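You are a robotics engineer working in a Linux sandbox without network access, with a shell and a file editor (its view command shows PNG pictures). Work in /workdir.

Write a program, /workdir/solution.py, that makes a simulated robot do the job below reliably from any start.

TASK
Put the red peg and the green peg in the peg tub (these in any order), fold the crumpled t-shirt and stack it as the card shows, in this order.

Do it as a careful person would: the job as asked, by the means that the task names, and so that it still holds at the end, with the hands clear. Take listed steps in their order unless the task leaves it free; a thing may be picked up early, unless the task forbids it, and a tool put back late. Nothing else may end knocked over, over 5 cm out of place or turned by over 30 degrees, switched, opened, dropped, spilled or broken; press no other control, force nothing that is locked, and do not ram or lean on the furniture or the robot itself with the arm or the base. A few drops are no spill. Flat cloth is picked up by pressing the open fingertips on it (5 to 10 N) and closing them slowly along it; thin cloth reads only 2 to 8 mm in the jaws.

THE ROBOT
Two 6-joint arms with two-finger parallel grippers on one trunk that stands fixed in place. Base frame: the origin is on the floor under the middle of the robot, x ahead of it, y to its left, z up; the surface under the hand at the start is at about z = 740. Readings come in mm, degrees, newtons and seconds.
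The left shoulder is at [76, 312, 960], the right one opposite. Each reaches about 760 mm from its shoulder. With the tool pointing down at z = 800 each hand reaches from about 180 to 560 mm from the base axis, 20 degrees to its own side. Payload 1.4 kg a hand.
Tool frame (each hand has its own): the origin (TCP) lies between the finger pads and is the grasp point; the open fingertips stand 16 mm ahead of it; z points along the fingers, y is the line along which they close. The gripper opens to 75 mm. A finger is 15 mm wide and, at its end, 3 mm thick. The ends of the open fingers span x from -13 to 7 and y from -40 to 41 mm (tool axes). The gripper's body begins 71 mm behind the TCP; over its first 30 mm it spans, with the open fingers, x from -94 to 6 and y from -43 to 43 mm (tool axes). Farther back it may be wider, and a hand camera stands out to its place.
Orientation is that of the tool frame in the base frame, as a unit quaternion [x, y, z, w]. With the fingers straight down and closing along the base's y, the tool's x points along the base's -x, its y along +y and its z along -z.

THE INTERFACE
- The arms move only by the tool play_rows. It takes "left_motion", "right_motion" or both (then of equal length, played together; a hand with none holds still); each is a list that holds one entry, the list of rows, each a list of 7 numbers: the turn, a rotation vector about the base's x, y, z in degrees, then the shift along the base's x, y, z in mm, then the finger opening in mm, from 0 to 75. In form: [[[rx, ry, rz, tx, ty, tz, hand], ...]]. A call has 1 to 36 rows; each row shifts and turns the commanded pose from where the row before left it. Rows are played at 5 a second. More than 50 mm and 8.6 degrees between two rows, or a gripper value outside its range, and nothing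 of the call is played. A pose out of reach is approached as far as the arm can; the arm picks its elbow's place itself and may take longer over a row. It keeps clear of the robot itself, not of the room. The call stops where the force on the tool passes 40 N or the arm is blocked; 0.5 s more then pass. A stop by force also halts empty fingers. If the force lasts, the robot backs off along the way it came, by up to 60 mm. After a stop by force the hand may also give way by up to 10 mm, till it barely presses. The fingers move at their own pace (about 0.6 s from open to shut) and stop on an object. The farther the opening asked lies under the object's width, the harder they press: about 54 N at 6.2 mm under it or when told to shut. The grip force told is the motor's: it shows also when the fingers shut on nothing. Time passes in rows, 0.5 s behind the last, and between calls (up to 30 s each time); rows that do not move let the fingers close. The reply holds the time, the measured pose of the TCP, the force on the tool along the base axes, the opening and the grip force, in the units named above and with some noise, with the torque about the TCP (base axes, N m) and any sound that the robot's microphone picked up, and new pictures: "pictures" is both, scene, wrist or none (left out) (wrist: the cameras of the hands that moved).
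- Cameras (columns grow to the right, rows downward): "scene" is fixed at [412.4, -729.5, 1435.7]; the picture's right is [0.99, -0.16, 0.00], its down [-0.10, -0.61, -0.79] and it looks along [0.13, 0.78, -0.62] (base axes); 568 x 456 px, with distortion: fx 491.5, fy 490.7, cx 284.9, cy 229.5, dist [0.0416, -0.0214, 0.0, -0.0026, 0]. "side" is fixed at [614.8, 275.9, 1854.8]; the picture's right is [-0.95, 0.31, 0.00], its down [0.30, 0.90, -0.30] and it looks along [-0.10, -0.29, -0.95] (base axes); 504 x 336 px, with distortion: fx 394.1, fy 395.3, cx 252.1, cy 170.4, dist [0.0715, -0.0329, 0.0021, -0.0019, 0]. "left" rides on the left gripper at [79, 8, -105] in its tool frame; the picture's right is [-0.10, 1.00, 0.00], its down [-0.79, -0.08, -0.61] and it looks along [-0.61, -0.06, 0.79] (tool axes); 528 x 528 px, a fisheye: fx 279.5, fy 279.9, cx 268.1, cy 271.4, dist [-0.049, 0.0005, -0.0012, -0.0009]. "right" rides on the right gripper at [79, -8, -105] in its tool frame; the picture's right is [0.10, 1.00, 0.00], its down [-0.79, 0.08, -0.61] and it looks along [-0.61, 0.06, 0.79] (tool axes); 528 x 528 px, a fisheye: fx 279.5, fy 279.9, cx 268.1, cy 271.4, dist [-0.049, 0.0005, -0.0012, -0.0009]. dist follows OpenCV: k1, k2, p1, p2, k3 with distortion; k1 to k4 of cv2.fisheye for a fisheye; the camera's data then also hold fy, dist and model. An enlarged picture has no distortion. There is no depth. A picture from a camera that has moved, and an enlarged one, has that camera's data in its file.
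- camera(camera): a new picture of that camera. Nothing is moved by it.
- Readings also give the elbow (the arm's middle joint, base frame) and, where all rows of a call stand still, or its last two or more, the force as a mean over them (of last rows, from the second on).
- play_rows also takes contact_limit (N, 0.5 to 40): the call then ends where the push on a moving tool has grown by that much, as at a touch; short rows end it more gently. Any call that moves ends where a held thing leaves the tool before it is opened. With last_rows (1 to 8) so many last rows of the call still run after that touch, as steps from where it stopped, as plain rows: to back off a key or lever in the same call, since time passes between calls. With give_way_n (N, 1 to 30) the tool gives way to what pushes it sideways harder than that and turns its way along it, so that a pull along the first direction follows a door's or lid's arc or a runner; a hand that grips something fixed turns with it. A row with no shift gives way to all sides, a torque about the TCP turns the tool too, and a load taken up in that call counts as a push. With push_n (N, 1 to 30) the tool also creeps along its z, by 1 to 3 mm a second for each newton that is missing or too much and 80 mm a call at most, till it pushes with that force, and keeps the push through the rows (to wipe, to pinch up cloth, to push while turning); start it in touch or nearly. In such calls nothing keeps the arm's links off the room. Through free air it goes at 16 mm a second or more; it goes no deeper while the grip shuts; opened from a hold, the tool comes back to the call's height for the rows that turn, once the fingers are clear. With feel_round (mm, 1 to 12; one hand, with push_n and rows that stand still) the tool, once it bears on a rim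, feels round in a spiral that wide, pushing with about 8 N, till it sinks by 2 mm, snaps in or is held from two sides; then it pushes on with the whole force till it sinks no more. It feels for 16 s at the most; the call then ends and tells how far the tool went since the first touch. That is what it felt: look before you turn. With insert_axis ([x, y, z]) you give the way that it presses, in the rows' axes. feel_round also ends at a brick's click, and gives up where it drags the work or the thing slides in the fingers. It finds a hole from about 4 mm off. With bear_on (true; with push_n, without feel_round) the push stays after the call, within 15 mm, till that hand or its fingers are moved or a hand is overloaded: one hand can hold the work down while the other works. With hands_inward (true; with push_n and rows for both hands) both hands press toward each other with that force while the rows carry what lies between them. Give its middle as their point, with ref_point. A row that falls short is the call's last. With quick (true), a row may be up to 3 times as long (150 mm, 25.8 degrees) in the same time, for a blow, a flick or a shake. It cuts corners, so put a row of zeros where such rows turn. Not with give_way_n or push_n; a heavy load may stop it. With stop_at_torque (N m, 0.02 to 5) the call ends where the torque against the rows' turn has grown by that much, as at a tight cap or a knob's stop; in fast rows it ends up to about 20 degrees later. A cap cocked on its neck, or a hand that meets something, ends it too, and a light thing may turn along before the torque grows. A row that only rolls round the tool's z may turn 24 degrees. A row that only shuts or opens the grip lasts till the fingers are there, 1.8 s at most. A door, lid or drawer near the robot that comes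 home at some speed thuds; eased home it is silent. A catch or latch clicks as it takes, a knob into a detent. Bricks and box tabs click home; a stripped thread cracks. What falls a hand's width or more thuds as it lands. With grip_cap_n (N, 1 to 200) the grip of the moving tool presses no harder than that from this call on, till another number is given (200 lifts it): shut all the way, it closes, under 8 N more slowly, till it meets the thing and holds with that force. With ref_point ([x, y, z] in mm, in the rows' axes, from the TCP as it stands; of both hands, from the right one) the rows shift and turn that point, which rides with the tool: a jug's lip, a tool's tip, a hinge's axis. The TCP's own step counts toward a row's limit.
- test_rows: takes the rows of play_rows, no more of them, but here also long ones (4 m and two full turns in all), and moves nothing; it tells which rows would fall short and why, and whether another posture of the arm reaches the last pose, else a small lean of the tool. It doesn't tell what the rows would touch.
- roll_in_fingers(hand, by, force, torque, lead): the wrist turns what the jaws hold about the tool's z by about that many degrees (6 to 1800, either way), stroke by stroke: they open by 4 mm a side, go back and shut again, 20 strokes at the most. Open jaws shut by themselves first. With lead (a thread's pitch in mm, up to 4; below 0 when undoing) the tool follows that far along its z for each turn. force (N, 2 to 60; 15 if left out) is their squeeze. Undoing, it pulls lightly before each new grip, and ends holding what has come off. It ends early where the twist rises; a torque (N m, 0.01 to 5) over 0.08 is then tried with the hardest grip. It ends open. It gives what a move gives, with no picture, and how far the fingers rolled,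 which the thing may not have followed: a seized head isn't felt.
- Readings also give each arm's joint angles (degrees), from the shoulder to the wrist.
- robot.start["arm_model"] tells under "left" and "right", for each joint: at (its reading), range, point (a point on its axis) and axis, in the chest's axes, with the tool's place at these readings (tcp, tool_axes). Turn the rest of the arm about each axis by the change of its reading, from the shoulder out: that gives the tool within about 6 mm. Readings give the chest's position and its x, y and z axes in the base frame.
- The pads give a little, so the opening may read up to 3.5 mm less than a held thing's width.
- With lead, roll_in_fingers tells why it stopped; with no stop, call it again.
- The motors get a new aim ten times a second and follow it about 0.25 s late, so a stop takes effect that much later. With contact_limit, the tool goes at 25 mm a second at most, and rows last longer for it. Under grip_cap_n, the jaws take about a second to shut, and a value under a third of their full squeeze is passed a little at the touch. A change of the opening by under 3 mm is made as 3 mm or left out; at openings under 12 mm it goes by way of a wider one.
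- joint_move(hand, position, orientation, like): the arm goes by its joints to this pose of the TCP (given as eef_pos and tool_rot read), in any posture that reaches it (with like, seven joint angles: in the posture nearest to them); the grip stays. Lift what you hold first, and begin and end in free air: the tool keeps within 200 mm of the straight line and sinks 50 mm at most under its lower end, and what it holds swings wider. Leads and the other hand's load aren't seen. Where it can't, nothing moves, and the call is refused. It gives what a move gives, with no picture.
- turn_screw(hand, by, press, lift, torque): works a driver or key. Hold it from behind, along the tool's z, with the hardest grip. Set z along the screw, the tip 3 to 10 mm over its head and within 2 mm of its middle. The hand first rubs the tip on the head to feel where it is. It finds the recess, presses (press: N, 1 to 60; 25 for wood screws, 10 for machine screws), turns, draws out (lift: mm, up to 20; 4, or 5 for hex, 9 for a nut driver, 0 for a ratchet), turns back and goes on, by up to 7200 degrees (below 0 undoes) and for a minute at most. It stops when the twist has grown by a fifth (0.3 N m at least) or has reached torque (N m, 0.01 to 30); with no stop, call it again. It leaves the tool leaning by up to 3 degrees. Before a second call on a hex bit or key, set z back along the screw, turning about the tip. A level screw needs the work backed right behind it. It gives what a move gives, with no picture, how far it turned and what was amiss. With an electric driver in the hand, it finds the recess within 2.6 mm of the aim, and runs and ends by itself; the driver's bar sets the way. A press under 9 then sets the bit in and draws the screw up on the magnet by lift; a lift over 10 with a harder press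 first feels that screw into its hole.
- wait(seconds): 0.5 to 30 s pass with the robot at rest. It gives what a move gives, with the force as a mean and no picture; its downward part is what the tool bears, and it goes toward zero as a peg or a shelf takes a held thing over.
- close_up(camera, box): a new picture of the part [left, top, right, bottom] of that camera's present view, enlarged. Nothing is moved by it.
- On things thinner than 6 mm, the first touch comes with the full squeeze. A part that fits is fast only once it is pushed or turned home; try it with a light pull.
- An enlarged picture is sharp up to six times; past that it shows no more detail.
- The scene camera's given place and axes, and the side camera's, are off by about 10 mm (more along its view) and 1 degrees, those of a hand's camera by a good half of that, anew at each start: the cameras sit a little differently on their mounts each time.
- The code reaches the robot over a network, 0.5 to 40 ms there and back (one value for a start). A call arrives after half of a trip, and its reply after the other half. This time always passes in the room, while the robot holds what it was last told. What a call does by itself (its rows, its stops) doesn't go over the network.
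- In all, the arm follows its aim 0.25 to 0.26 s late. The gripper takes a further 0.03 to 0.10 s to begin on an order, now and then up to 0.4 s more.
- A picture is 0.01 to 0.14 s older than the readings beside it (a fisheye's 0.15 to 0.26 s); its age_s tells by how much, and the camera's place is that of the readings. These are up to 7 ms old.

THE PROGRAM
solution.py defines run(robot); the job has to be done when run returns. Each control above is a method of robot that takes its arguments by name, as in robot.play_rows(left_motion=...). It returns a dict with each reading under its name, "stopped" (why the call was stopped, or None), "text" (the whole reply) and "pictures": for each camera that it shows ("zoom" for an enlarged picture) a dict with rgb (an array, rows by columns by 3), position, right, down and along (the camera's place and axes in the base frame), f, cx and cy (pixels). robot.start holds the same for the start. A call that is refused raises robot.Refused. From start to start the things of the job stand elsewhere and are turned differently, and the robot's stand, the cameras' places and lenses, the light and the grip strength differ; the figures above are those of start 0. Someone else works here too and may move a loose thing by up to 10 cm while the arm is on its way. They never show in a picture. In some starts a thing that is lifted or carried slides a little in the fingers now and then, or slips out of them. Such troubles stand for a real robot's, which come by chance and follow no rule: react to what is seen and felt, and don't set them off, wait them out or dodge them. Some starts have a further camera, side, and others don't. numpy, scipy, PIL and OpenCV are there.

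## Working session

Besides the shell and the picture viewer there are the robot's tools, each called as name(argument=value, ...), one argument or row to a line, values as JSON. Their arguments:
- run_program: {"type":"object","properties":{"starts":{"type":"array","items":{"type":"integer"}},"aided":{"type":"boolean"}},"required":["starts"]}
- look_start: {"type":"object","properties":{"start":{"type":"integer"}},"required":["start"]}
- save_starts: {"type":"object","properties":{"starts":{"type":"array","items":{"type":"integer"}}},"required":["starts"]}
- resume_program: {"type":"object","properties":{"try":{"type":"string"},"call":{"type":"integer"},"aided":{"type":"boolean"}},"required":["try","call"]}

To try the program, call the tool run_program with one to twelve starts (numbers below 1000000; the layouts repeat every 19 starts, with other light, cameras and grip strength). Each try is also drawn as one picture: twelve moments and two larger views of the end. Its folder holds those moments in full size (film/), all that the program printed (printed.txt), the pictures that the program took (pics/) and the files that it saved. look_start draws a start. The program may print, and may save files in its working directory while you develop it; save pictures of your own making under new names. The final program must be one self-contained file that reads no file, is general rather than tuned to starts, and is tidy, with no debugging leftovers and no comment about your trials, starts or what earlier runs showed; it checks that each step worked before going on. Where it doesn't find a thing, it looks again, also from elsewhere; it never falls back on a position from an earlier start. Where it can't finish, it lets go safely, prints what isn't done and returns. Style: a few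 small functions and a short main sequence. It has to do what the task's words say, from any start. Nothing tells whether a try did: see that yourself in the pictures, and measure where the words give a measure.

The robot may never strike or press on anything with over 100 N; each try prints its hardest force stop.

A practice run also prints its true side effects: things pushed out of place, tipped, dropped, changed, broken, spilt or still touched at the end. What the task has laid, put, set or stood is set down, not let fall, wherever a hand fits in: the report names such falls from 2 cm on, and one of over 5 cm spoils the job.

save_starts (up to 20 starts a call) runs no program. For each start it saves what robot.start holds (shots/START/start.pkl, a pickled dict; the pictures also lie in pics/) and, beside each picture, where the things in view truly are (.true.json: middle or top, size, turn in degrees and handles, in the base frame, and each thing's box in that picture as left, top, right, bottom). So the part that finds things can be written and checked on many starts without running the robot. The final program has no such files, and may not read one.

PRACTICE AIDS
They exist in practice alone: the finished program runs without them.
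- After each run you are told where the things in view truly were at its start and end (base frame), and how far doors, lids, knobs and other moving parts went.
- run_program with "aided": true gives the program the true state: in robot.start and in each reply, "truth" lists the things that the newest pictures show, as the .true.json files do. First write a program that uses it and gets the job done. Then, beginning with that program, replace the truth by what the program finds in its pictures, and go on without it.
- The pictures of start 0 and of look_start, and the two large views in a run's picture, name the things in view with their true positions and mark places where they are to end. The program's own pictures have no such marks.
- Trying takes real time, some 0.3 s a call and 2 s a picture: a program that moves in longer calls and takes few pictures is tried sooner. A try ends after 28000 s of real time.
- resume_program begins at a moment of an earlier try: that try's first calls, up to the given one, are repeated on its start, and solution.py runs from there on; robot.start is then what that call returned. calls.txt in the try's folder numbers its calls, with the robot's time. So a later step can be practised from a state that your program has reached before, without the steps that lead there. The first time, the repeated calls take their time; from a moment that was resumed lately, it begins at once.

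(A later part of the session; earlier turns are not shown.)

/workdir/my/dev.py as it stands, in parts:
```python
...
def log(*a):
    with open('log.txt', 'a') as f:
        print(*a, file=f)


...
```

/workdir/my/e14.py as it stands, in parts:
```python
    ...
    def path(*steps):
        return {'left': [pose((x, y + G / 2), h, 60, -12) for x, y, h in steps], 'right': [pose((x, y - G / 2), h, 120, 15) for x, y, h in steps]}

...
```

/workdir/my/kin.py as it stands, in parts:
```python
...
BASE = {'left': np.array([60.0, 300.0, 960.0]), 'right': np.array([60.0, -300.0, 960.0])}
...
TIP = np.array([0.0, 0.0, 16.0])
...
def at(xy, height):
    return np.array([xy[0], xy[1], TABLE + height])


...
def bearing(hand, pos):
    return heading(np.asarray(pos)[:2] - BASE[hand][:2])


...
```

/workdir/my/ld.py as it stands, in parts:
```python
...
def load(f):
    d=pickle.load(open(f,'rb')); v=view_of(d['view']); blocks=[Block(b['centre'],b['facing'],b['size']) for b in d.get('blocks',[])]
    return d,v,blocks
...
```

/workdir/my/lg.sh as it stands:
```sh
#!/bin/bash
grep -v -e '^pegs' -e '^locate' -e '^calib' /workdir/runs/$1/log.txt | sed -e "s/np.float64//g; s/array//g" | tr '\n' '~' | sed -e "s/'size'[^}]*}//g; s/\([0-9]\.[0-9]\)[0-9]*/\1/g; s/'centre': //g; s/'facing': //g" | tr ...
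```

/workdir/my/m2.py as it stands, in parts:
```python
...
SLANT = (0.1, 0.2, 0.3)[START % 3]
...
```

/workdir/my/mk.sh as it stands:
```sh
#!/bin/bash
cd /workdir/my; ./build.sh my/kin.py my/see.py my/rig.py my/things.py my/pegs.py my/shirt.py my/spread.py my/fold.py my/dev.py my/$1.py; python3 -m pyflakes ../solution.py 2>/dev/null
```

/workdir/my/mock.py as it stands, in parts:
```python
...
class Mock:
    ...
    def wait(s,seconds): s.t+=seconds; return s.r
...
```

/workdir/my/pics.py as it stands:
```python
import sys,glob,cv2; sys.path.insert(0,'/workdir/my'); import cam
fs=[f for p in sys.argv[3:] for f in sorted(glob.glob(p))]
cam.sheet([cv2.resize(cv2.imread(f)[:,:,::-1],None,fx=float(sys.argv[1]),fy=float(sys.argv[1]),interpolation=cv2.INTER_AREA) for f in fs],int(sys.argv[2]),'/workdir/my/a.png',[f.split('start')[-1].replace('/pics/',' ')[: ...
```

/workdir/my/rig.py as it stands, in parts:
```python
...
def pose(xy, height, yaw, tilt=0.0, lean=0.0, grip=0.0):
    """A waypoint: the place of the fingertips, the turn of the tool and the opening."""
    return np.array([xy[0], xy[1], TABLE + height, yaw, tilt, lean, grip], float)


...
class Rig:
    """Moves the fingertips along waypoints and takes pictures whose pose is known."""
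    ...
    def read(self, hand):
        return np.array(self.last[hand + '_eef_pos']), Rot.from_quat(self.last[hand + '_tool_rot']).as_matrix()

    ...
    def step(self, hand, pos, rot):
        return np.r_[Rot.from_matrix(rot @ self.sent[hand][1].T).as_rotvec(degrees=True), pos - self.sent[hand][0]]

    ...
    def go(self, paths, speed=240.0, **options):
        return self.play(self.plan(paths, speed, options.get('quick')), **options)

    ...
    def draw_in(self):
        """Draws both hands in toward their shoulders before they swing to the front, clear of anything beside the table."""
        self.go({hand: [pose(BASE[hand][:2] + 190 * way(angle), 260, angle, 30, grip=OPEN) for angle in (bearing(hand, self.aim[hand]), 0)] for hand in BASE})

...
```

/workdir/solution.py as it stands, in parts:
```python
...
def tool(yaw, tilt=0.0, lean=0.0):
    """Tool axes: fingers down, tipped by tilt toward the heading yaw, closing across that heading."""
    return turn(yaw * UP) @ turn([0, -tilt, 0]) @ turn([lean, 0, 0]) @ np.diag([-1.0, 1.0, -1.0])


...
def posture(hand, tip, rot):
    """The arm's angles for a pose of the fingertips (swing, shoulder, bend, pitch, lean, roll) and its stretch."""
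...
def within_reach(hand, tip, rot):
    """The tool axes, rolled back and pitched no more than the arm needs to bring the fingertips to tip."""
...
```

```bash
cd /workdir && ls runs/028_start1 runs/028_start1/pics | head -80; my/lg.sh 028_start1 200 | head -90
```

```text
runs/028_start1:
calls.txt
film
film.png
k01_look.pkl
k02_look.pkl
log.txt
pics
printed.txt
rig.pkl
solution.py

runs/028_start1/pics:
000_left.json
000_left.png
000_right.json
000_right.png
000_scene.json
000_scene.png
000_side.json
000_side.png
004_left.json
004_left.png
005_right.json
005_right.png
007_left.json
007_left.png
008_right.json
008_right.png
010_left.json
010_left.png
011_right.json
011_right.png
014_left.json
014_left.png
015_right.json
015_right.png
017_left.json
017_left.png
018_right.json
018_right.png
021_left.json
021_left.png
022_right.json
022_right.png
032_left.json
032_left.png
039_left.json
039_left.png
043_right.json
043_right.png
052_left.json
052_left.png
059_left.json
059_left.png
063_right.json
063_right.png
073_left.json
073_left.png
076_right.json
076_right.png
080_right.json
080_right.png
081_scene.json
081_scene.png
096_right.json
096_right.png
097_scene.json
097_scene.png
  [3.8|4] l [ 247  300 1000] e[-3  0  0  0  0  0] F[0 1 2] w75.1 f0 r [ 248 -299  998] e[-2  1 -2  0  0  0] F[-1 -2 -4] w75.1 f0
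  [5.3|6] l [299 261 980] e[-1  1  0  0  0  0] F[-4  2 -4] w75.1 f0 r [ 328 -154  979] e[-2 -4 -2  0  0  0] F[-6 -2 -4] w75.1 f0
  [6.9|17] l [430 227 922] e[-1 -3  2  0 -1  0] F[-8  1 -3] w75.1 f0 r [ 428 -329  920] e[-2  1  0  0  0  0] F[ 1 -1  1] w75.1 f0
  [8.9|25] l [481 132 941] e[1 2 1 0 0 0] F[ 6 -1  2] w75.1 f0 r [ 441 -420  950] e[1 0 0 0 0 0] F[ 7 -2  2] w75.1 f0
  [12.6|34] l [348 131 928] e[-2  1 -2  0  1  1] F[ 2 -2  0] w75.1 f0 r [ 479 -201  930] e[-1 -1  0  0  0  0] F[-6 -2  0] w75.1 f0
  [16.0|42] l [ 335  110 1107] e[ 0  0 -3  1  0  1] F[-1  2 -4] w75.1 f0 r [ 401 -398  959] e[ 1  2 -1  0  0  0] F[1 0 0] w75.1 f0
  [19.8|50] l [261 300 980] e[ 1  0  0  0  0 -1] F[ 1 -1  1] w75.1 f0 r [ 300 -214 1087] e[ 0  0 -3  0  0  0] F[ 1 -2 -2] w75.1 f0
stow ['red', 'green'] {([600.6, 238.8]), (87.4),  [('red', {([542. , 382.6]), (160.2), ), ('green', {([523.3,  61.7]), (-135.4), )]
move red left {'left': ((3.8), [(-30.2), 0, 0]), 'right': (inf, None)}
  [32.5|101] l [233 295 961] e[-1  0  1  0  0 -1] F[0 0 0] w75.1 f0 r [ 280 -449  960] e[-1  1  0  0  0  0] F[ 3 -2  2] w75.1 f0
  [35.8|106] l [542 383 742] e[1 0 4 0 0 0] F[2 0 0] w50.3 f0
  [36.9|108] l [542 382 742] e[1 0 4 0 0 0] F[-3  0  0] w14.1 f59
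  [38.3|111] l [558 384 852] e[17  2  4  1 -4  0] F[-12  -2  -3] w14.1 f59
  [42.3|118] l [628 239 859] e[27 -1  9  0 -7  0] F[ 0  0 -1] w14.1 f59
tub {([600.6, 238.8]), (87.4),  {([611.1, 243.4]), (85.3), 
  [45.6|125] l [602 251 753] e[ 3 -1 -3  0  0  0] F[ 9 -1  0] w14.1 f60
  [47.3|127] l [622 251 871] e[21 -2  5  0 -5  0] F[-13   0  -3] w28.1 f0
  [48.9|129] l [234 295 966] e[ 1 -1  6  0  1  0] F[-2  1  1] w75.1 f0 r [ 280 -450  960] e[-1  1  0  0  0  0] F[-1  1  0] w75.1 f0
  [50.8|131] r [ 280 -450  960] e[-1  1  0  0  0  0] F[-1  0  0] w75.1 f0 l [ 338  110 1118] e[ 3 -1  8 -1 -1  1] F[ 0 -2  3] w75.1 f0
  [53.9|136] l [233 298 961] e[0 2 1 0 0 0] F[ 4 -2  3] w75.1 f0 r [ 302 -215 1091] e[2 0 1 0 0 0] F[0 2 1] w75.1 f0
stow ['green'] {([594.1, 243. ]), (86.0),  [('green', {([511.6,  64.4]), (-147.2), )]
move green left {'left': ((5.0), [(42.4), 0, 0]), 'right': ((13.1), [(38.9), 25, 0])}
  [57.7|144] l [233 298 961] e[-1  2  1  0  0 -1] F[1 0 0] w75.1 f0 r [ 281 -449  958] e[ 0  2 -2  0  0  0] F[-5  1 -2] w75.1 f0
  [61.2|148] l [513  64 743] e[ 2 -2  5  0 -1  0] F[1 0 1] w49.6 f0
  [62.3|151] l [511  64 741] e[ 0 -1  3  0  0  0] F[-10   4   1] w15.2 f58
  [63.7|153] l [529  57 856] e[18 -8  8 -2 -4  0] F[-12   5  -2] w14.8 f59
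  [65.7|158] l [602 244 850] e[ 9  0  0  0 -2  0] F[ 3  0 -1] w14.8 f59
tub {([594.1, 243. ]), (86.0),  {([604.1, 242.4]), (86.0), 
  [69.2|166] l [595 230 762] e[ 3 -1  7  0 -1  0] F[11  0  1] w14.8 f60
  [71.0|168] l [627 229 877] e[33 -1 11  0 -8  0] F[-12   1  -3] w28.9 f0
  [72.5|170] l [227 294 960] e[-6 -1  0  0  1  0] F[0 0 2] w74.7 f0 r [ 281 -449  958] e[ 1  1 -2  0  0  0] F[-1  0 -1] w75.1 f0
  [74.2|173] r [ 281 -449  958] e[ 1  1 -2  0  0  0] F[-1  0 -1] w75.1 f0 l [ 336  112 1117] e[2 0 7 0 0 0] F[-1  0  0] w74.7 f0
  [77.3|178] l [235 296 962] e[ 1  0  2  0  0 -1] F[4 0 3] w74.7 f0 r [ 302 -213 1089] e[ 1  2 -1  0  0  0] F[ 0 -3 -4] w75.1 f0
stow ['green'] {([597.6, 246.4]), (83.1),  [('green', {([543.6, 238.7]), (107.3), )]
move green left {'left': ((68.1), [(102.7), 0, 0]), 'right': (inf, None)}
  [81.1|185] l [234 296 962] e[ 0  1  2  0  0 -1] F[1 1 1] w74.7 f0 r [ 282 -449  961] e[1 1 1 0 0 0] F[-4  3 -3] w75.1 f0
  [85.7|190] l [552 240 760] e[ 9  0 22  0 -2  0] F[-3  0  7] w49.6 f0
  [86.8|193] l [566 237 762] e[22 -2 24 -1 -5  0] F[0 0 6] w2.2 f59
  [88.2|196] l [540 238 840] e[-2 -1 -8  0  1  0] F[-8  1 -2] w2.2 f59
  [89.7|198] l [232 294 965] e[-2 -1  5  0  0  1] F[0 0 1] w74.7 f0 r [ 282 -450  961] e[1 1 1 0 0 0] F[-1  0 -1] w75.1 f0
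  [91.4|200] r [ 282 -450  961] e[1 1 1 0 0 0] F[-1  1  1] w75.1 f0 l [ 334  111 1109] e[0 0 0 1 0 1] F[ 2 -4  3] w74.7 f0
  [94.5|205] l [234 295 962] e[ 0 -1  2  0  0 -1] F[2 0 2] w74.7 f0 r [ 304 -215 1093] e[3 0 2 0 0 0] F[ 0  0 -1] w75.1 f0
  [96.7|209] l [234 295 962] e[ 0 -1  2  0  0 -1] F[1 0 1] w74.7 f0 r [ 304 -215 1093] e[3 0 2 0 0 0] F[1 0 0] w75.1 f0
## 1 look t=97.7 open 0.1 top 821.0 [[399, -131, 741], [363, -20, 742], [358, -26, 742], [472, -118, 741], [497, -49, 745]]
fit 147 3.9 down None False 0 None
can every row is in reach
can every row is in reach
tips [440.  52.] [ 414. -182.]
can every row is in reach
pinch {'right': ([441.7,  39.1, 740. ,   1.6,   5. ,   0. ,  64. ])}
  [99.9|215] r [444  41 879] e[ 1  1  9  1 -1  0] F[-3 -2  0] w64.0 f0
  [101.7|225] r [445  42 751] e[ 2  2  9  0 -1  0] F[-5 -3  3] w64.0 f0
  [103.4|248] r [444  41 748] e[ 2  1  7  0 -1  0] F[2 2 2] w1.9 f59
  [111.2|329] r [ 343 -432 1043] e- F[-6  1 -4] w1.9 f59
  [114.0|355] r [ 338 -118  763] e[-3 -3  1  0  0 -1] F[-2 -1  1] w1.9 f59
  [115.7|369] r [ 342 -115  868] e[ 1 -1 -4  0  0  0] F[ 0 -1 -2] w50.0 f0
  [117.3|370] l [233 295 961] e[ 0 -1  2  0  0  0] F[1 0 0] w74.7 f0 r [ 300 -212 1093] e[-1  3  3  1  0  0] F[-2 -1  0] w75.1 f0
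## 2 look t=118.3 open 0.3 top 796.0 [[405, -447, 748], [274, -390, 745], [252, -246, 746], [414, -366, 741], [359, -199, 748]]
fit -176 1.6 down None True 0 None
can every row is in reach
can every row is in reach
tips [ 362. -118.] [ 410. -450.]
can every row is in reach
pinch {'right': ([ 408.3, -441.2,  740. ,    7.9,    0. ,    0. ,   34. ])}
  [120.5|377] r [ 404 -443  871] e[-5 -2  1  0  0  0] F[ 4 -1  0] w34.0 f0
  [122.2|383] r [ 409 -443  745] e[ 0 -1  3  0  0  0] F[ 0 -1  2] w34.0 f0
  [124.0|399] r [ 409 -443  744] e[ 0 -1  9  0  0  0] F[0 0 5] w0.0 f40
  [125.7|413] r [ 406 -444  840] e[-3 -2 -5  0  0  0] F[ 5 -1  0] w34.0 f0
pinch {}
```

```bash
cd /workdir && python3 my/pics.py 1 2 'runs/028_start1/pics/0[5-7][369]_*.png'; ls runs/028_start1/pics/0[5-7][369]_*.png; sed -n 1,40p runs/028_start1/printed.txt
```

```text
runs/028_start1/pics/059_left.png
runs/028_start1/pics/063_right.png
runs/028_start1/pics/073_left.png
runs/028_start1/pics/076_right.png
Traceback (most recent call last):
  File "solution.py", line 1026, in run
    found = flatten(rig, blocks)
  File "solution.py", line 904, in flatten
    strung, spreads, expected = string_out(rig, shirt, tip, blocks), 0, None
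                                ~~~~~~~~~~^^^^^^^^^^^^^^^^^^^^^^^^^
  File "solution.py", line 855, in string_out
    if not take(rig, shirt, {'right': tip}, blocks, *((26, 34) if len(shirt.around(tip)) * WORK.cell ** 2 < 1500 else (45, 64))):
           ~~~~^^^^^^^^^^^^^^^^^^^^^^^^^^^^^^^^^^^^^^^^^^^^^^^^^^^^^^^^^^^^^^^^^^^^^^^^^^^^^^^^^^^^^^^^^^^^^^^^^^^^^^^^^^^^^^^^^
  File "solution.py", line 802, in take
    if pinch(rig, spots) and holds(rig, edges):
       ~~~~~^^^^^^^^^^^^
  File "solution.py", line 785, in pinch
    if not rig.dash({hand: lifted(spot, 130) for hand, spot in spots.items()}):
           ~~~~~~~~^^^^^^^^^^^^^^^^^^^^^^^^^^^^^^^^^^^^^^^^^^^^^^^^^^^^^^^^^^^
  File "solution.py", line 448, in dash
    return self.go(paths, 450, quick=True)
           ~~~~~~~^^^^^^^^^^^^^^^^^^^^^^^^
  File "solution.py", line 416, in go
    return self.play(self.plan(paths, speed, options.get('quick')), **options)
                     ~~~~~~~~~^^^^^^^^^^^^^^^^^^^^^^^^^^^^^^^^^^^^
  File "solution.py", line 412, in plan
    for i, pace in enumerate(np.broadcast_to(speed, max(map(len, paths.values()))))]
                                                    ~~~^^^^^^^^^^^^^^^^^^^^^^^^^^
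ValueError: max() iterable argument is empty
```

View /workdir/my/a.png

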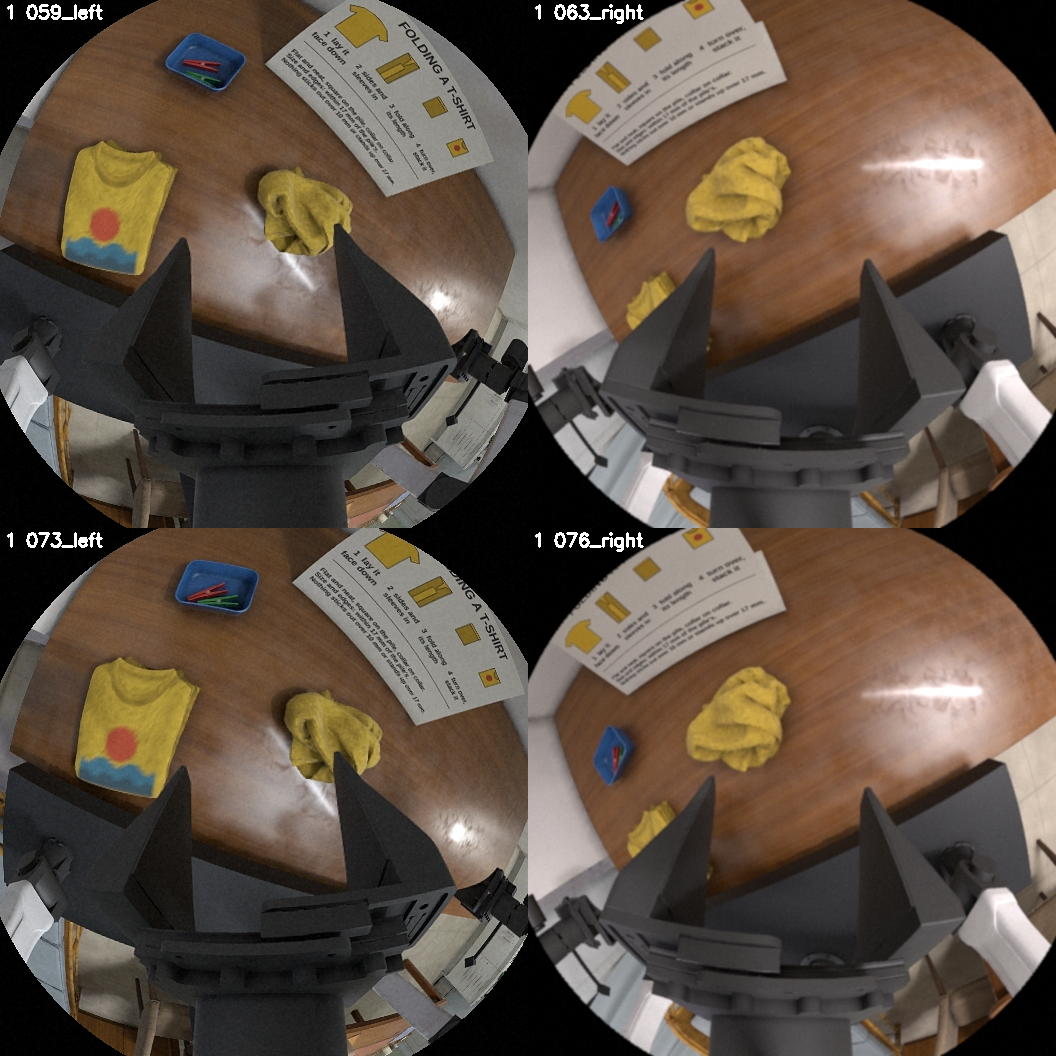

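```bash
cd /workdir && cat > /tmp/a.py <<'E'
import sys,pickle,numpy as np
sys.path.insert(0,'/workdir')
import solution as S
np.set_printoptions(suppress=True,precision=1,linewidth=200)
for s in (0,1,2):
    d=pickle.load(open(f'/workdir/shots/{s}/start.pkl','rb'))
    m=d['arm_model']['left']
    print(s,[j['range'] for j in m['joints']] if 'joints' in m else m)
for tip,yaw in (((542,383,740),-30),((542,383,848),-30),((600,239,850),-2),((600,252,756),-2),((600,252,866),-2),((511,64,848),42),((594,230,866),0),((594,243,850),0)):
    tip=np.array(tip,float)
    rot=S.within_reach('left',tip,S.tool(yaw))
    p=np.array(S.posture('left',tip,rot))
    print(tip,p,'wrist',166.2-p[3]-p[1]-p[2])
E
python3 /tmp/a.py; grep -h "e\[" runs/028_start*/log.txt | python3 -c "
import sys,re
for l in sys.stdin:
    for m in re.finditer(r'([lr]) \[([^]]*)\] e\[([^]]*)\]',l):
        e=list(map(int,m.group(3).split()))
        if max(map(abs,e[3:]))>=4: print(m.group(0))
" | head -70
```

```text
0 {'at': [-36.74, 5.09, 0.0, 100.21, 74.35, 90.8, -36.58], 'range': [[-148.0, 173.0], [-88.0, 118.0], [0.0, 0.0], [2.0, 175.0], [-88.0, 88.0], [2.0, 178.0], [-118.0, 118.0]], 'point': [[60.0, 300.0, -40.9], [76.0, 311.9, 0.0], [76.0, 311.9, 0.0], [94.8, 326.0, 263.0], [296.9, 476.8, 256.2], [328.9, 500.7, 182.4], [297.1, 477.6, 146.9]], 'axis': [[0.0, 0.0, -1.0], [-0.5981, 0.8014, 0.0], [0.0, 0.0, 0.0], [-0.5981, 0.8014, 0.0], [-0.5981, 0.8014, 0.0], [0.8014, 0.5981, 0.0061], [0.0035, -0.0148, 0.9999]], 'slides': [False, False, False, False, False, False, False], 'tcp': [252.7, 479.4, 16.0], 'tool_axes': [[-1.0, -0.0027, 0.0034], [-0.0027, 0.9999, 0.0148], [-0.0035, 0.0148, -0.9999]]}
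1 {'at': [-44.0, 4.0, 0.0, 102.75, 72.42, 90.64, -44.12], 'range': [[-148.0, 173.0], [-88.0, 118.0], [0.0, 0.0], [2.0, 175.0], [-88.0, 88.0], [2.0, 178.0], [-118.0, 118.0]], 'point': [[60.0, 300.0, -40.9], [74.4, 313.9, 0.0], [74.4, 313.9, 0.0], [87.6, 326.7, 263.4], [268.8, 501.7, 250.2], [298.0, 529.9, 176.8], [269.7, 503.1, 140.9]], 'axis': [[0.0, 0.0, -1.0], [-0.6947, 0.7193, 0.0], [0.0, 0.0, 0.0], [-0.6947, 0.7193, 0.0], [-0.6947, 0.7193, 0.0], [0.7192, 0.6946, 0.0145], [-0.0026, -0.0181, 0.9998]], 'slides': [False, False, False, False, False, False, False], 'tcp': [226.0, 505.5, 9.8], 'tool_axes': [[-1.0, 0.002, -0.0026], [0.002, 0.9998, 0.0181], [0.0026, 0.0181, -0.9998]]}
2 {'at': [-52.6, 21.19, 0.0, 80.94, 77.9, 90.15, -52.62], 'range': [[-148.0, 173.0], [-88.0, 118.0], [0.0, 0.0], [2.0, 175.0], [-88.0, 88.0], [2.0, 178.0], [-118.0, 118.0]], 'point': [[60.0, 300.0, -40.9], [72.2, 315.9, 0.0], [72.2, 315.9, 0.0], [130.1, 391.7, 246.2], [283.3, 592.0, 253.4], [307.2, 623.3, 179.3], [283.2, 592.0, 144.1]], 'axis': [[0.0, 0.0, -1.0], [-0.7944, 0.6074, 0.0], [0.0, 0.0, 0.0], [-0.7944, 0.6074, 0.0], [-0.7944, 0.6074, 0.0], [0.6074, 0.7944, -0.0005], [0.0024, -0.0012, 1.0]], 'slides': [False, False, False, False, False, False, False], 'tcp': [238.8, 592.2, 13.2], 'tool_axes': [[-1.0, 0.0003, 0.0024], [0.0003, 1.0, 0.0012], [-0.0024, 0.0012, -1.0]]}
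[542. 383. 740.] [  6.7  74.2  23.9   0.    0.  -36.7 505. ] wrist 68.07160469720216
[542. 383. 848.] [  6.6  63.3  20.4   3.8   0.2 -36.6 508.1] wrist 78.67595699880944
[600. 239. 850.] [ -6.1  62.5  21.8  18.2  -0.1   4.1 506.9] wrist 63.734572168903554
[600. 252. 756.] [ -4.8  74.7  18.6  13.2  -0.1   2.8 509.4] wrist 59.750160166912906
[600. 252. 866.] [ -4.8  61.3  20.6  18.8  -0.1   2.8 507.9] wrist 65.57839898734937
[511.  64. 848.] [-23.   64.8  17.8   3.8  -0.3  65.  510. ] wrist 79.78104271842878
[594. 230. 866.] [ -6.8  60.6  21.7  18.2  -0.2   6.9 506.9] wrist 65.65101081262915
[594. 243. 850.] [ -5.6  63.8  18.9  16.3  -0.1   5.6 509.2] wrist 67.15087809281252
l [558 384 852] e[17  2  4  1 -4  0]
l [628 239 859] e[27 -1  9  0 -7  0]
l [622 251 871] e[21 -2  5  0 -5  0]
l [529  57 856] e[18 -8  8 -2 -4  0]
l [627 229 877] e[33 -1 11  0 -8  0]
l [566 237 762] e[22 -2 24 -1 -5  0]
l [592  77 856] e[ 35 -10   6  -2  -8   0]
l [593  89 885] e[ 34 -10  19  -3 -10   0]
l [ 482 -114  771] e[ 18 -17  33  -4  -4   0]
```

```bash
cd /workdir && grep -n "592  77 856\|482 -114  771" runs/028_start*/log.txt | cut -c1-220; head -c 1500 runs/028_start1/calls.txt; echo; cat runs/028_start1/pics/032_left.json
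```

```text
runs/028_start6/log.txt:38:  [54.9|139] l [592  77 856] e[ 35 -10   6  -2  -8   0] F[ 4  0 -1] w16.8 f57
runs/028_start6/log.txt:56:  [74.8|176] l [ 482 -114  771] e[ 18 -17  33  -4  -4   0] F[0 0 6] w0.0 f44
1 3.8 s play_rows
2 5.3 s play_rows
3 5.3 s camera
4 5.4 s camera
5 6.9 s play_rows
6 7.0 s camera
7 7.0 s camera
8 8.9 s play_rows
9 9.0 s camera
10 9.0 s camera
11 12.6 s play_rows
12 12.6 s camera
13 12.6 s camera
14 16.0 s play_rows
15 16.0 s camera
16 16.1 s camera
17 19.8 s play_rows
18 19.9 s camera
19 19.9 s camera
20 32.5 s play_rows
21 35.8 s play_rows
22 36.9 s play_rows
23 38.3 s play_rows
24 42.3 s play_rows
25 43.3 s wait
26 43.3 s camera
27 45.6 s play_rows
28 47.3 s play_rows
29 48.9 s play_rows
30 50.8 s play_rows
31 51.9 s wait
32 51.9 s camera
33 53.9 s play_rows
34 55.0 s wait
35 55.0 s camera
36 57.7 s play_rows
37 61.2 s play_rows
38 62.3 s play_rows
39 63.7 s play_rows
40 65.7 s play_rows
41 66.7 s wait
42 66.7 s camera
43 69.2 s play_rows
44 71.0 s play_rows
45 72.5 s play_rows
46 74.2 s play_rows
47 75.3 s wait
48 75.3 s camera
49 77.3 s play_rows
50 78.4 s wait
51 78.4 s camera
52 81.1 s play_rows
53 85.7 s play_rows
54 86.8 s play_rows
55 88.2 s play_rows
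56 89.7 s play_rows
57 91.4 s play_rows
58 92.5 s wait
59 92.5 s camera
60 94.5 s play_rows
61 95.6 s wait
62 95.6 s camera
63 96.7 s play_rows
64 97.7 s wait
65 97.7 s camera
66 97.9 s camera
67 98.0 s test_rows
68 98.0 s test_rows
69 98.1 s test_rows
70 99.9 s play_rows
71 101.7 s play_rows
72 103.4 s play_rows
73 111.2 s play_rows
74 114.0 s play_rows
75 115.7 s play_rows
76 117.3 s play_rows
77 118.3 s wait
78 118.3 s camera
79 118.5 s camera
80 118.6 s test_rows
81 118.6 s test_rows
82 118.6 s
{"position": [612.2, 155.6, 980.0], "right": [-0.9718, -0.0904, -0.2179], "down": [-0.201, 0.8009, 0.564], "along": [0.1236, 0.5919, -0.7965], "f": 279.5, "cx": 268.1, "cy": 271.4, "fy": 279.9, "dist": [-0.049, 0.0005, -0.0012, -0.0009], "model": "fisheye", "age_s": 0.218}
```

```bash
cd /workdir && cat > my/e15.py <<'E'
LIMIT = SLANT = 0
def run(robot):
    rig = Rig(robot)
    rig.draw_in()
    def show(tag):
        for h in ('left',):
            pos, rot = rig.sent[h]
            p = posture(h, pos + rot @ TIP, rot)
            log(tag, 'want', np.array([p[1], p[2], 166.2 - p[1] - p[2] - p[3], p[6]]), 'got', np.array(rig.last[h + '_joint angles'])[[1, 3, 4]], 'e', np.round(rig.step(h, *rig.read(h))))
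    for tilt in (0, 24, 30):
        for h, sp in ((200, 200), (90, 160), (200, 160), (90, 160), (200, 220)):
            rig.go({'left': pose((600, 240), h, -2, tilt, grip=75)}, sp)
            show('t%d h%d' % (tilt, h))
            rig.last = robot.wait(seconds=0.5)
            show('   wait')
        rig.go({'left': pose((400, 240), 200, -2, 0, grip=75)})
E
my/mk.sh e15
```

```text
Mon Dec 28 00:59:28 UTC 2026
```

run_program(
  starts=[1,6,0],
  aided=true,
)

```text
start 1: the program ran to its end; ended at 45 s after 34 calls; force stops 0; side effects: none; picture: runs/029_start1/film.png
truly, at the start (base frame, mm): red peg middle [544.0, 384.0, 747.0], turned 161.0 degrees; peg tub top [602.0, 241.0, 744.0], turned -93.0 degrees; green peg middle [524.0, 64.0, 747.0], turned -139.0 degrees; yellow t-shirt middle [431.0, -85.0, 768.0], its own corners (two of the hem, then the upper outer ends) [[399.0, -131.0, 741.0], [363.0, -20.0, 742.0], [358.0, -26.0, 742.0], [472.0, -118.0, 741.0]], the middle of its top edge [497.0, -49.0, 745.0], 19% lying open; folded yellow t-shirt middle [289.0, 263.0, 771.0], turned -81.0 degrees; folded yellow t-shirt middle [303.0, 264.0, 750.0], turned -83.0 degrees
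truly, at the end (base frame, mm): red peg middle [544.0, 384.0, 747.0], turned 161.0 degrees; peg tub top [602.0, 241.0, 744.0], turned -93.0 degrees; green peg middle [524.0, 64.0, 747.0], turned -139.0 degrees; yellow t-shirt middle [431.0, -85.0, 768.0], its own corners (two of the hem, then the upper outer ends) [[399.0, -131.0, 741.0], [363.0, -20.0, 742.0], [358.0, -26.0, 742.0], [472.0, -118.0, 741.0]], the middle of its top edge [497.0, -49.0, 745.0], 19% lying open; folded yellow t-shirt middle [289.0, 263.0, 771.0], turned -81.0 degrees; folded yellow t-shirt middle [303.0, 264.0, 750.0], turned -83.0 degrees; peg tub middle [602.0, 241.0, 762.0], turned -93.0 degrees

start 6: the program ran to its end; ended at 44 s after 34 calls; force stops 1, the hardest at 40 N; side effects: none; picture: runs/029_start6/film.png
truly, at the start (base frame, mm): red peg middle [491.0, 198.0, 747.0], turned -164.0 degrees; peg tub top [558.0, 88.0, 744.0], turned -90.0 degrees; green peg middle [468.0, -95.0, 747.0], turned -135.0 degrees; yellow t-shirt middle [350.0, -276.0, 768.0], its own corners (two of the hem, then the upper outer ends) [[327.0, -327.0, 741.0], [270.0, -227.0, 742.0], [266.0, -233.0, 742.0], [396.0, -300.0, 741.0]], the middle of its top edge [406.0, -227.0, 745.0], 19% lying open; folded yellow t-shirt middle [287.0, 130.0, 771.0], turned -89.0 degrees; folded yellow t-shirt middle [298.0, 123.0, 750.0], turned -91.0 degrees; peg tub middle [558.0, 88.0, 762.0], turned -90.0 degrees
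truly, at the end (base frame, mm): red peg middle [491.0, 198.0, 747.0], turned -164.0 degrees; peg tub top [558.0, 88.0, 744.0], turned -90.0 degrees; green peg middle [468.0, -95.0, 747.0], turned -135.0 degrees; yellow t-shirt middle [350.0, -276.0, 768.0], its own corners (two of the hem, then the upper outer ends) [[327.0, -327.0, 741.0], [270.0, -227.0, 742.0], [266.0, -233.0, 742.0], [396.0, -300.0, 741.0]], the middle of its top edge [406.0, -227.0, 745.0], 19% lying open; folded yellow t-shirt middle [287.0, 130.0, 771.0], turned -89.0 degrees; folded yellow t-shirt middle [298.0, 123.0, 750.0], turned -91.0 degrees; peg tub middle [558.0, 88.0, 762.0], turned -90.0 degrees

start 0: the program ran to its end; ended at 46 s after 34 calls; force stops 0; side effects: none; picture: runs/029_start0/film.png
truly, at the start (base frame, mm): red peg middle [528.0, 279.0, 747.0], turned -81.0 degrees; peg tub top [612.0, 145.0, 744.0], turned -69.0 degrees; green peg middle [588.0, 2.0, 747.0], turned -97.0 degrees; yellow t-shirt middle [423.0, -103.0, 768.0], its own corners (two of the hem, then the upper outer ends) [[411.0, -158.0, 741.0], [335.0, -71.0, 742.0], [332.0, -78.0, 742.0], [473.0, -118.0, 741.0]], the middle of its top edge [469.0, -44.0, 745.0], 19% lying open; folded yellow t-shirt middle [338.0, 155.0, 771.0], turned -91.0 degrees; folded yellow t-shirt middle [348.0, 145.0, 750.0], turned -93.0 degrees; peg tub middle [612.0, 145.0, 762.0], turned -69.0 degrees
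truly, at the end (base frame, mm): red peg middle [528.0, 279.0, 747.0], turned -81.0 degrees; peg tub top [612.0, 145.0, 744.0], turned -69.0 degrees; green peg middle [588.0, 2.0, 747.0], turned -97.0 degrees; yellow t-shirt middle [423.0, -103.0, 768.0], its own corners (two of the hem, then the upper outer ends) [[411.0, -158.0, 741.0], [335.0, -71.0, 742.0], [332.0, -78.0, 742.0], [473.0, -118.0, 741.0]], the middle of its top edge [469.0, -44.0, 745.0], 19% lying open; folded yellow t-shirt middle [338.0, 155.0, 771.0], turned -91.0 degrees; folded yellow t-shirt middle [348.0, 145.0, 750.0], turned -93.0 degrees; peg tub middle [612.0, 145.0, 762.0], turned -69.0 degrees
```

```bash
cd /workdir && grep want runs/029_start1/log.txt | cut -c1-150; echo; grep -v "^  \[.*w75.. f0$" runs/029_start6/log.txt | cut -c1-260 | head -24
```

```text
t0 h200 want [ 52.3  21.9  66.3 506.8] got [50.9 37.2 65.2] e [ 0. -1.  0.  0.  3.  6.]
   wait want [ 52.3  21.9  66.3 506.8] got [50.8 38.7 65.1] e [ 0.  0.  0. -4.  3. -1.]
t0 h90 want [ 66.8  17.7  65.5 510. ] got [65.7 34.3 63. ] e [-0. -1. -0.  2.  1. -3.]
   wait want [ 66.8  17.7  65.5 510. ] got [65.8 33.3 63.9] e [-0. -1. -0.  2.  1.  1.]
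t0 h200 want [ 52.3  21.9  66.3 506.8] got [52.7 35.4 66.8] e [ 0.  1. -0. -2. -1. -2.]
   wait want [ 52.3  21.9  66.3 506.8] got [52.7 35.9 66.8] e [ 0.  1. -0. -3. -0. -5.]
t0 h90 want [ 66.8  17.7  65.5 510. ] got [66.1 32.3 64.3] e [-0. -1. -0.  4. -1.  3.]
   wait want [ 66.8  17.7  65.5 510. ] got [66.  32.4 64.6] e [-0. -1. -0.  2.  0.  3.]
t0 h200 want [ 52.3  21.9  66.3 506.8] got [51.9 37.4 66.4] e [ 0.  1.  0. -5. -1. -5.]
   wait want [ 52.3  21.9  66.3 506.8] got [51.8 37.5 65.9] e [ 0.  1.  0. -4. -0. -5.]
t24 h200 want [ 53.8  19.   68.2 509.1] got [51.3 36.3 65.3] e [-0. -2. -0.  2. -3.  7.]
   wait want [ 53.8  19.   68.2 509.1] got [50.8 37.  66. ] e [-0. -1. -0. -3. -3.  7.]
t24 h90 want [ 52.8  45.8  43.7 475.5] got [54.3 59.  44. ] e [  0.   1.  -0.  -2.  -2. -11.]
   wait want [ 52.8  45.8  43.7 475.5] got [54.3 59.  44.1] e [  0.   1.  -0.  -2.  -2. -11.]
t24 h200 want [ 53.8  19.   68.2 509.1] got [52.  35.1 66.3] e [-0. -1. -0.  1. -2.  6.]
   wait want [ 53.8  19.   68.2 509.1] got [52.2 35.6 66.5] e [-0. -0. -0. -1. -1.  1.]
t24 h90 want [ 52.8  45.8  43.7 475.5] got [55.6 58.9 44.2] e [  0.   3.   0.  -5.   0. -22.]
   wait want [ 52.8  45.8  43.7 475.5] got [55.  58.9 43.8] e [  0.   2.   0.  -2.  -0. -17.]
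t24 h200 want [ 53.8  19.   68.2 509.1] got [54.4 30.9 68.5] e [-0. -1.  0.  4. -2.  4.]
   wait want [ 53.8  19.   68.2 509.1] got [53.5 31.8 68.7] e [-0. -1.  0.  1. -2.  7.]
t30 h200 want [ 44.1  38.   54.2 488.1] got [44.  52.  54.2] e [-0.  0. -0. -1. -2. -0.]
   wait want [ 44.1  38.   54.2 488.1] got [43.9 51.7 54.2] e [-0. -0. -0. -0. -3.  2.]
t30 h90 want [ 46.3  59.4  30.6 448.4] got [45.9 72.9 30.5] e [-0. -1. -0.  2. -0.  5.]
   wait want [ 46.3  59.4  30.6 448.4] got [45.9 72.9 30.6] e [-0. -1.  0.  2.  0.  5.]
t30 h200 want [ 44.1  38.   54.2 488.1] got [43.4 52.7 53.2] e [-0. -1. -0.  1. -0.  2.]
   wait want [ 44.1  38.   54.2 488.1] got [43.3 52.7 53.2] e [-0. -1. -0.  1. -0.  3.]
t30 h90 want [ 46.3  59.4  30.6 448.4] got [45.5 73.  30.9] e [-0. -1. -0.  2. -1.  8.]
   wait want [ 46.3  59.4  30.6 448.4] got [45.5 73.  30.9] e [-0. -1. -0.  2. -1.  8.]
t30 h200 want [ 44.1  38.   54.2 488.1] got [43.6 52.2 53.8] e [-0. -1.  0.  0.  1.  3.]
   wait want [ 44.1  38.   54.2 488.1] got [43.8 51.9 53.9] e [-0. -1. -0.  1. -0.  2.]

t0 h200 want [ 52.5  21.6  66.5 507.1] got [52.8 33.4 66.5] e [ 0. -2.  0.  6.  3.  7.]
   wait want [ 52.5  21.6  66.5 507.1] got [52.5 34.3 66.1] e [ 0. -1.  0.  5.  2.  6.]
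t0 h90 want [ 66.7  17.9  65.3 509.9] got [67.8 28.8 63.6] e [-0. -4.  0. 16. -0.  5.]
   wait want [ 66.7  17.9  65.3 509.9] got [67.6 32.9 62.3] e [  0.  -1.   0.   7.   2. -13.]
t0 h200 want [ 52.5  21.6  66.5 507.1] got [54.1 32.5 68.5] e [ 0.  1.  0.  0.  4. -2.]
   wait want [ 52.5  21.6  66.5 507.1] got [54.  32.8 68.3] e [ 0.  1. -0. -0.  2. -3.]
t0 h90 want [ 66.7  17.9  65.3 509.9] got [66.2 34.9 64.5] e [  0.   2.  -0.  -8.   1. -11.]
   wait want [ 66.7  17.9  65.3 509.9] got [66.2 36.9 65. ] e [  1.   5.  -0. -18.   2. -21.]
  [14.7|14] l [587 244 817] e[ -10    3 -122    2   12    0] F[0 0 1] w75.0 f0 stops so far: 1, the hardest at 40 N stopped in row 2 (left hand): the force on the tool passed its limit at 40 N (the readings are from after the stop); the commanded pose is now t
t0 h200 want [ 65.   23.9  63.5 505. ] got [64.9 37.9 63.5] e [0. 0. 0. 0. 0. 0.]
   wait want [ 65.   23.9  63.5 505. ] got [67.4 35.8 65.5] e [  0.   2.  -0.  -6.   1. -12.]
  [17.5|16] l [393 242 939] e[-6  2 -1  0  2  0] F[7 0 2] w75.0 f0 stops so far: 1, the hardest at 40 N
  [19.0|18] l [599 238 948] e[-1 -2  7  0 -1  0] F[2 0 0] w75.0 f0 stops so far: 1, the hardest at 40 N
t24 h200 want [ 53.8  19.   68.2 509.2] got [52.4 34.  67.6] e [-0. -1. -0. -1. -2.  7.]
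   wait want [ 53.8  19.   68.2 509.2] got [52.  35.  67.6] e [-0. -0.  0. -4. -0.  5.]
  [21.4|21] l [588 239 807] e[-11  -1 -22   0   4   0] F[15 -3 -4] w75.0 f0 stops so far: 1, the hardest at 40 N
t24 h90 want [ 52.8  45.8  43.7 475.6] got [55.3 59.3 45.5] e [  0.   4.  -0. -11.  -1. -22.]
   wait want [ 52.8  45.8  43.7 475.6] got [54.7 58.7 45.1] e [  0.   2.  -0.  -6.  -2. -14.]
  [23.8|23] l [599 240 950] e[-1  0  9  0 -1  0] F[-2  0 -1] w75.0 f0 stops so far: 1, the hardest at 40 N
t24 h200 want [ 53.8  19.   68.2 509.2] got [53.  32.2 69. ] e [-0. -1.  0. -1.  0.  9.]
   wait want [ 53.8  19.   68.2 509.2] got [53.  32.4 67.5] e [-0. -2. -0.  4. -2. 10.]
  [26.1|26] l [587 240 806] e[-12   0 -24   0   4   0] F[13 -1 -2] w75.0 f0 stops so far: 1, the hardest at 40 N
t24 h90 want [ 52.8  45.8  43.7 475.6] got [55.7 58.6 46.1] e [  0.   4.  -0. -12.   0. -24.]
   wait want [ 52.8  45.8  43.7 475.6] got [54.4 58.2 45.7] e [ 0.  2. -0. -5. -1. -9.]
```

```bash
cd /workdir && grep want runs/029_start6/log.txt | cut -c1-150 | tail -14; echo;  grep want runs/029_start0/log.txt | cut -c1-150 | awk 'NR%2==0'; cat > my/e15.py <<'E'
LIMIT = SLANT = 0
def run(robot):
    rig = Rig(robot)
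    rig.draw_in()
    def at_span(h, xy, height, span):
        yaw = bearing(h, xy)
        tilt = min(np.arange(0, 45, 0.2), key=lambda t: abs(posture(h, at(xy, height), tool(yaw, t))[6] - span))
        return pose(xy, height, yaw, tilt, grip=75)
    for span in (480, 490, 496, 502, 508):
        errs = {h: [] for h in BASE}
        for height, sp in ((200, 200), (90, 160), (200, 220), (90, 160), (200, 160)):
            ok = rig.go({h: at_span(h, (590, y), height, span) for h, y in (('left', 200), ('right', -330))}, sp)
            for k in range(2):
                for h in BASE:
                    errs[h].append(np.round(rig.step(h, *rig.read(h))[[3, 5]]).astype(int).tolist())
                if k == 0:
                    rig.last = robot.wait(seconds=0.5)
        for h in BASE:
            log('SPAN', span, h, str(errs[h]).replace(', ', ' '))
E
my/mk.sh e15
```

```text
t24 h90 want [ 52.8  45.8  43.7 475.6] got [55.7 58.6 46.1] e [  0.   4.  -0. -12.   0. -24.]
   wait want [ 52.8  45.8  43.7 475.6] got [54.4 58.2 45.7] e [ 0.  2. -0. -5. -1. -9.]
t24 h200 want [ 53.8  19.   68.2 509.2] got [55.3 29.3 69.8] e [-0. -0. -0.  3. -2.  2.]
   wait want [ 53.8  19.   68.2 509.2] got [53.8 30.4 65.9] e [-1. -5. -0. 15. -4. 16.]
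t30 h200 want [ 44.1  38.   54.2 488.2] got [45.  50.5 55.8] e [-0.  1. -0. -2. -1. -3.]
   wait want [ 44.1  38.   54.2 488.2] got [44.9 50.3 55.8] e [-0.  1. -0. -2. -1. -1.]
t30 h90 want [ 46.3  59.4  30.6 448.4] got [46.2 73.1 32. ] e [-0.  1. -0. -5. -2. -0.]
   wait want [ 46.3  59.4  30.6 448.4] got [46.2 73.1 31.9] e [-0.  1. -0. -5. -2. -0.]
t30 h200 want [ 44.1  38.   54.2 488.2] got [43.4 52.6 54.7] e [-0.  1. -0. -5. -0.  1.]
   wait want [ 44.1  38.   54.2 488.2] got [43.4 52.5 54.8] e [-0.  1. -0. -5. -1.  2.]
t30 h90 want [ 46.3  59.4  30.6 448.4] got [45.8 72.6 31.9] e [-0.  0. -0. -2. -2.  6.]
   wait want [ 46.3  59.4  30.6 448.4] got [45.8 72.6 32. ] e [-0.  0. -0. -2. -2.  6.]
t30 h200 want [ 44.1  38.   54.2 488.2] got [43.7 51.5 55.4] e [-0.  1. -0. -4.  0.  3.]
   wait want [ 44.1  38.   54.2 488.2] got [43.7 51.8 55.4] e [-0.  1. -0. -5.  0.  2.]

   wait want [ 52.4  21.7  66.4 507. ] got [51.3 37.6 65.3] e [ 0. -0.  0. -1.  1. -0.]
   wait want [ 66.6  18.1  65.2 509.8] got [64.7 35.1 63.4] e [-0. -0. -0. -1. -2.  2.]
   wait want [ 52.4  21.7  66.4 507. ] got [52.8 35.9 65.9] e [ 0.  0.  0.  1. -1. -5.]
   wait want [ 66.6  18.1  65.2 509.8] got [69.3 26.6 67.8] e [ 0.  0. -0.  3. -2. -1.]
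   wait want [ 52.4  21.7  66.4 507. ] got [54.6 32.  68. ] e [ 0.  0. -0.  3. -1. -3.]
   wait want [ 53.6  19.4  67.9 508.8] got [52.1 35.7 66.7] e [-0. -0. -0. -2. -2.  1.]
   wait want [ 52.7  46.   43.6 475.3] got [51.5 61.2 42.6] e [-0. -1. -0. -0. -3.  5.]
   wait want [ 53.6  19.4  67.9 508.8] got [53.5 34.1 67.5] e [ 0.  0. -0. -1. -2. -4.]
   wait want [ 52.7  46.   43.6 475.3] got [52.9 58.3 44.5] e [ 0. -0.  0.  3.  0.  5.]
   wait want [ 53.6  19.4  67.9 508.8] got [55.  29.6 69.8] e [ 0. -0.  0.  3.  3.  4.]
   wait want [ 44.   38.1  54.1 487.9] got [42.8 52.9 54.2] e [-0. -0. -0. -4. -2.  5.]
   wait want [ 46.2  59.5  30.5 448.2] got [45.7 73.5 30.7] e [-0. -0. -0. -1. -3.  4.]
   wait want [ 44.   38.1  54.1 487.9] got [43.8 52.8 53.6] e [-0.  0. -0. -1. -2. -2.]
   wait want [ 46.2  59.5  30.5 448.2] got [45.7 73.1 30.8] e [-0. -0. -0.  0. -2.  5.]
   wait want [ 44.   38.1  54.1 487.9] got [45.2 50.7 54.5] e [-0.  0. -0.  2. -3. -4.]
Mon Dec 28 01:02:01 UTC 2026
```

run_program(
  starts=[1,6],
  aided=true,
)

```text
start 1: the program ran to its end; ended at 63 s after 51 calls; force stops 0; side effects: none; picture: runs/030_start1/film.png
truly, at the start (base frame, mm): red peg middle [544.0, 384.0, 747.0], turned 161.0 degrees; peg tub top [602.0, 241.0, 744.0], turned -93.0 degrees; green peg middle [524.0, 64.0, 747.0], turned -139.0 degrees; yellow t-shirt middle [431.0, -85.0, 768.0], its own corners (two of the hem, then the upper outer ends) [[399.0, -131.0, 741.0], [363.0, -20.0, 742.0], [358.0, -26.0, 742.0], [472.0, -118.0, 741.0]], the middle of its top edge [497.0, -49.0, 745.0], 19% lying open; folded yellow t-shirt middle [289.0, 263.0, 771.0], turned -81.0 degrees; folded yellow t-shirt middle [303.0, 264.0, 750.0],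 turned -83.0 degrees
truly, at the end (base frame, mm): red peg middle [544.0, 384.0, 747.0], turned 161.0 degrees; peg tub top [602.0, 241.0, 744.0], turned -93.0 degrees; green peg middle [524.0, 64.0, 747.0], turned -139.0 degrees; yellow t-shirt middle [431.0, -85.0, 768.0], its own corners (two of the hem, then the upper outer ends) [[399.0, -131.0, 741.0], [363.0, -20.0, 742.0], [358.0, -26.0, 742.0], [472.0, -118.0, 741.0]], the middle of its top edge [497.0, -49.0, 745.0], 19% lying open; peg tub middle [602.0, 241.0, 762.0], turned -93.0 degrees; folding card middle [719.0, -87.0, 873.0], turned -104.0 degrees; folded yellow t-shirt middle [289.0, 263.0, 771.0], turned -81.0 degrees; folded yellow t-shirt middle [303.0, 264.0, 750.0], turned -83.0 degrees

start 6: the program ran to its end; ended at 61 s after 51 calls; force stops 0; side effects: none; picture: runs/030_start6/film.png
truly, at the start (base frame, mm): red peg middle [491.0, 198.0, 747.0], turned -164.0 degrees; peg tub top [558.0, 88.0, 744.0], turned -90.0 degrees; green peg middle [468.0, -95.0, 747.0], turned -135.0 degrees; yellow t-shirt middle [350.0, -276.0, 768.0], its own corners (two of the hem, then the upper outer ends) [[327.0, -327.0, 741.0], [270.0, -227.0, 742.0], [266.0, -233.0, 742.0], [396.0, -300.0, 741.0]], the middle of its top edge [406.0, -227.0, 745.0], 19% lying open; folded yellow t-shirt middle [287.0, 130.0, 771.0], turned -89.0 degrees; folded yellow t-shirt middle [298.0, 123.0, 750.0], turned -91.0 degrees; peg tub middle [558.0, 88.0, 762.0], turned -90.0 degrees
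truly, at the end (base frame, mm): red peg middle [491.0, 198.0, 747.0], turned -164.0 degrees; peg tub top [558.0, 88.0, 744.0], turned -90.0 degrees; green peg middle [468.0, -95.0, 747.0], turned -135.0 degrees; yellow t-shirt middle [350.0, -276.0, 768.0], its own corners (two of the hem, then the upper outer ends) [[327.0, -327.0, 741.0], [270.0, -227.0, 742.0], [266.0, -233.0, 742.0], [396.0, -300.0, 741.0]], the middle of its top edge [406.0, -227.0, 745.0], 19% lying open; peg tub middle [558.0, 88.0, 762.0], turned -90.0 degrees; folding card middle [759.0, -113.0, 873.0], turned -97.0 degrees; folded yellow t-shirt middle [287.0, 130.0, 771.0], turned -89.0 degrees; folded yellow t-shirt middle [298.0, 123.0, 750.0], turned -91.0 degrees
```

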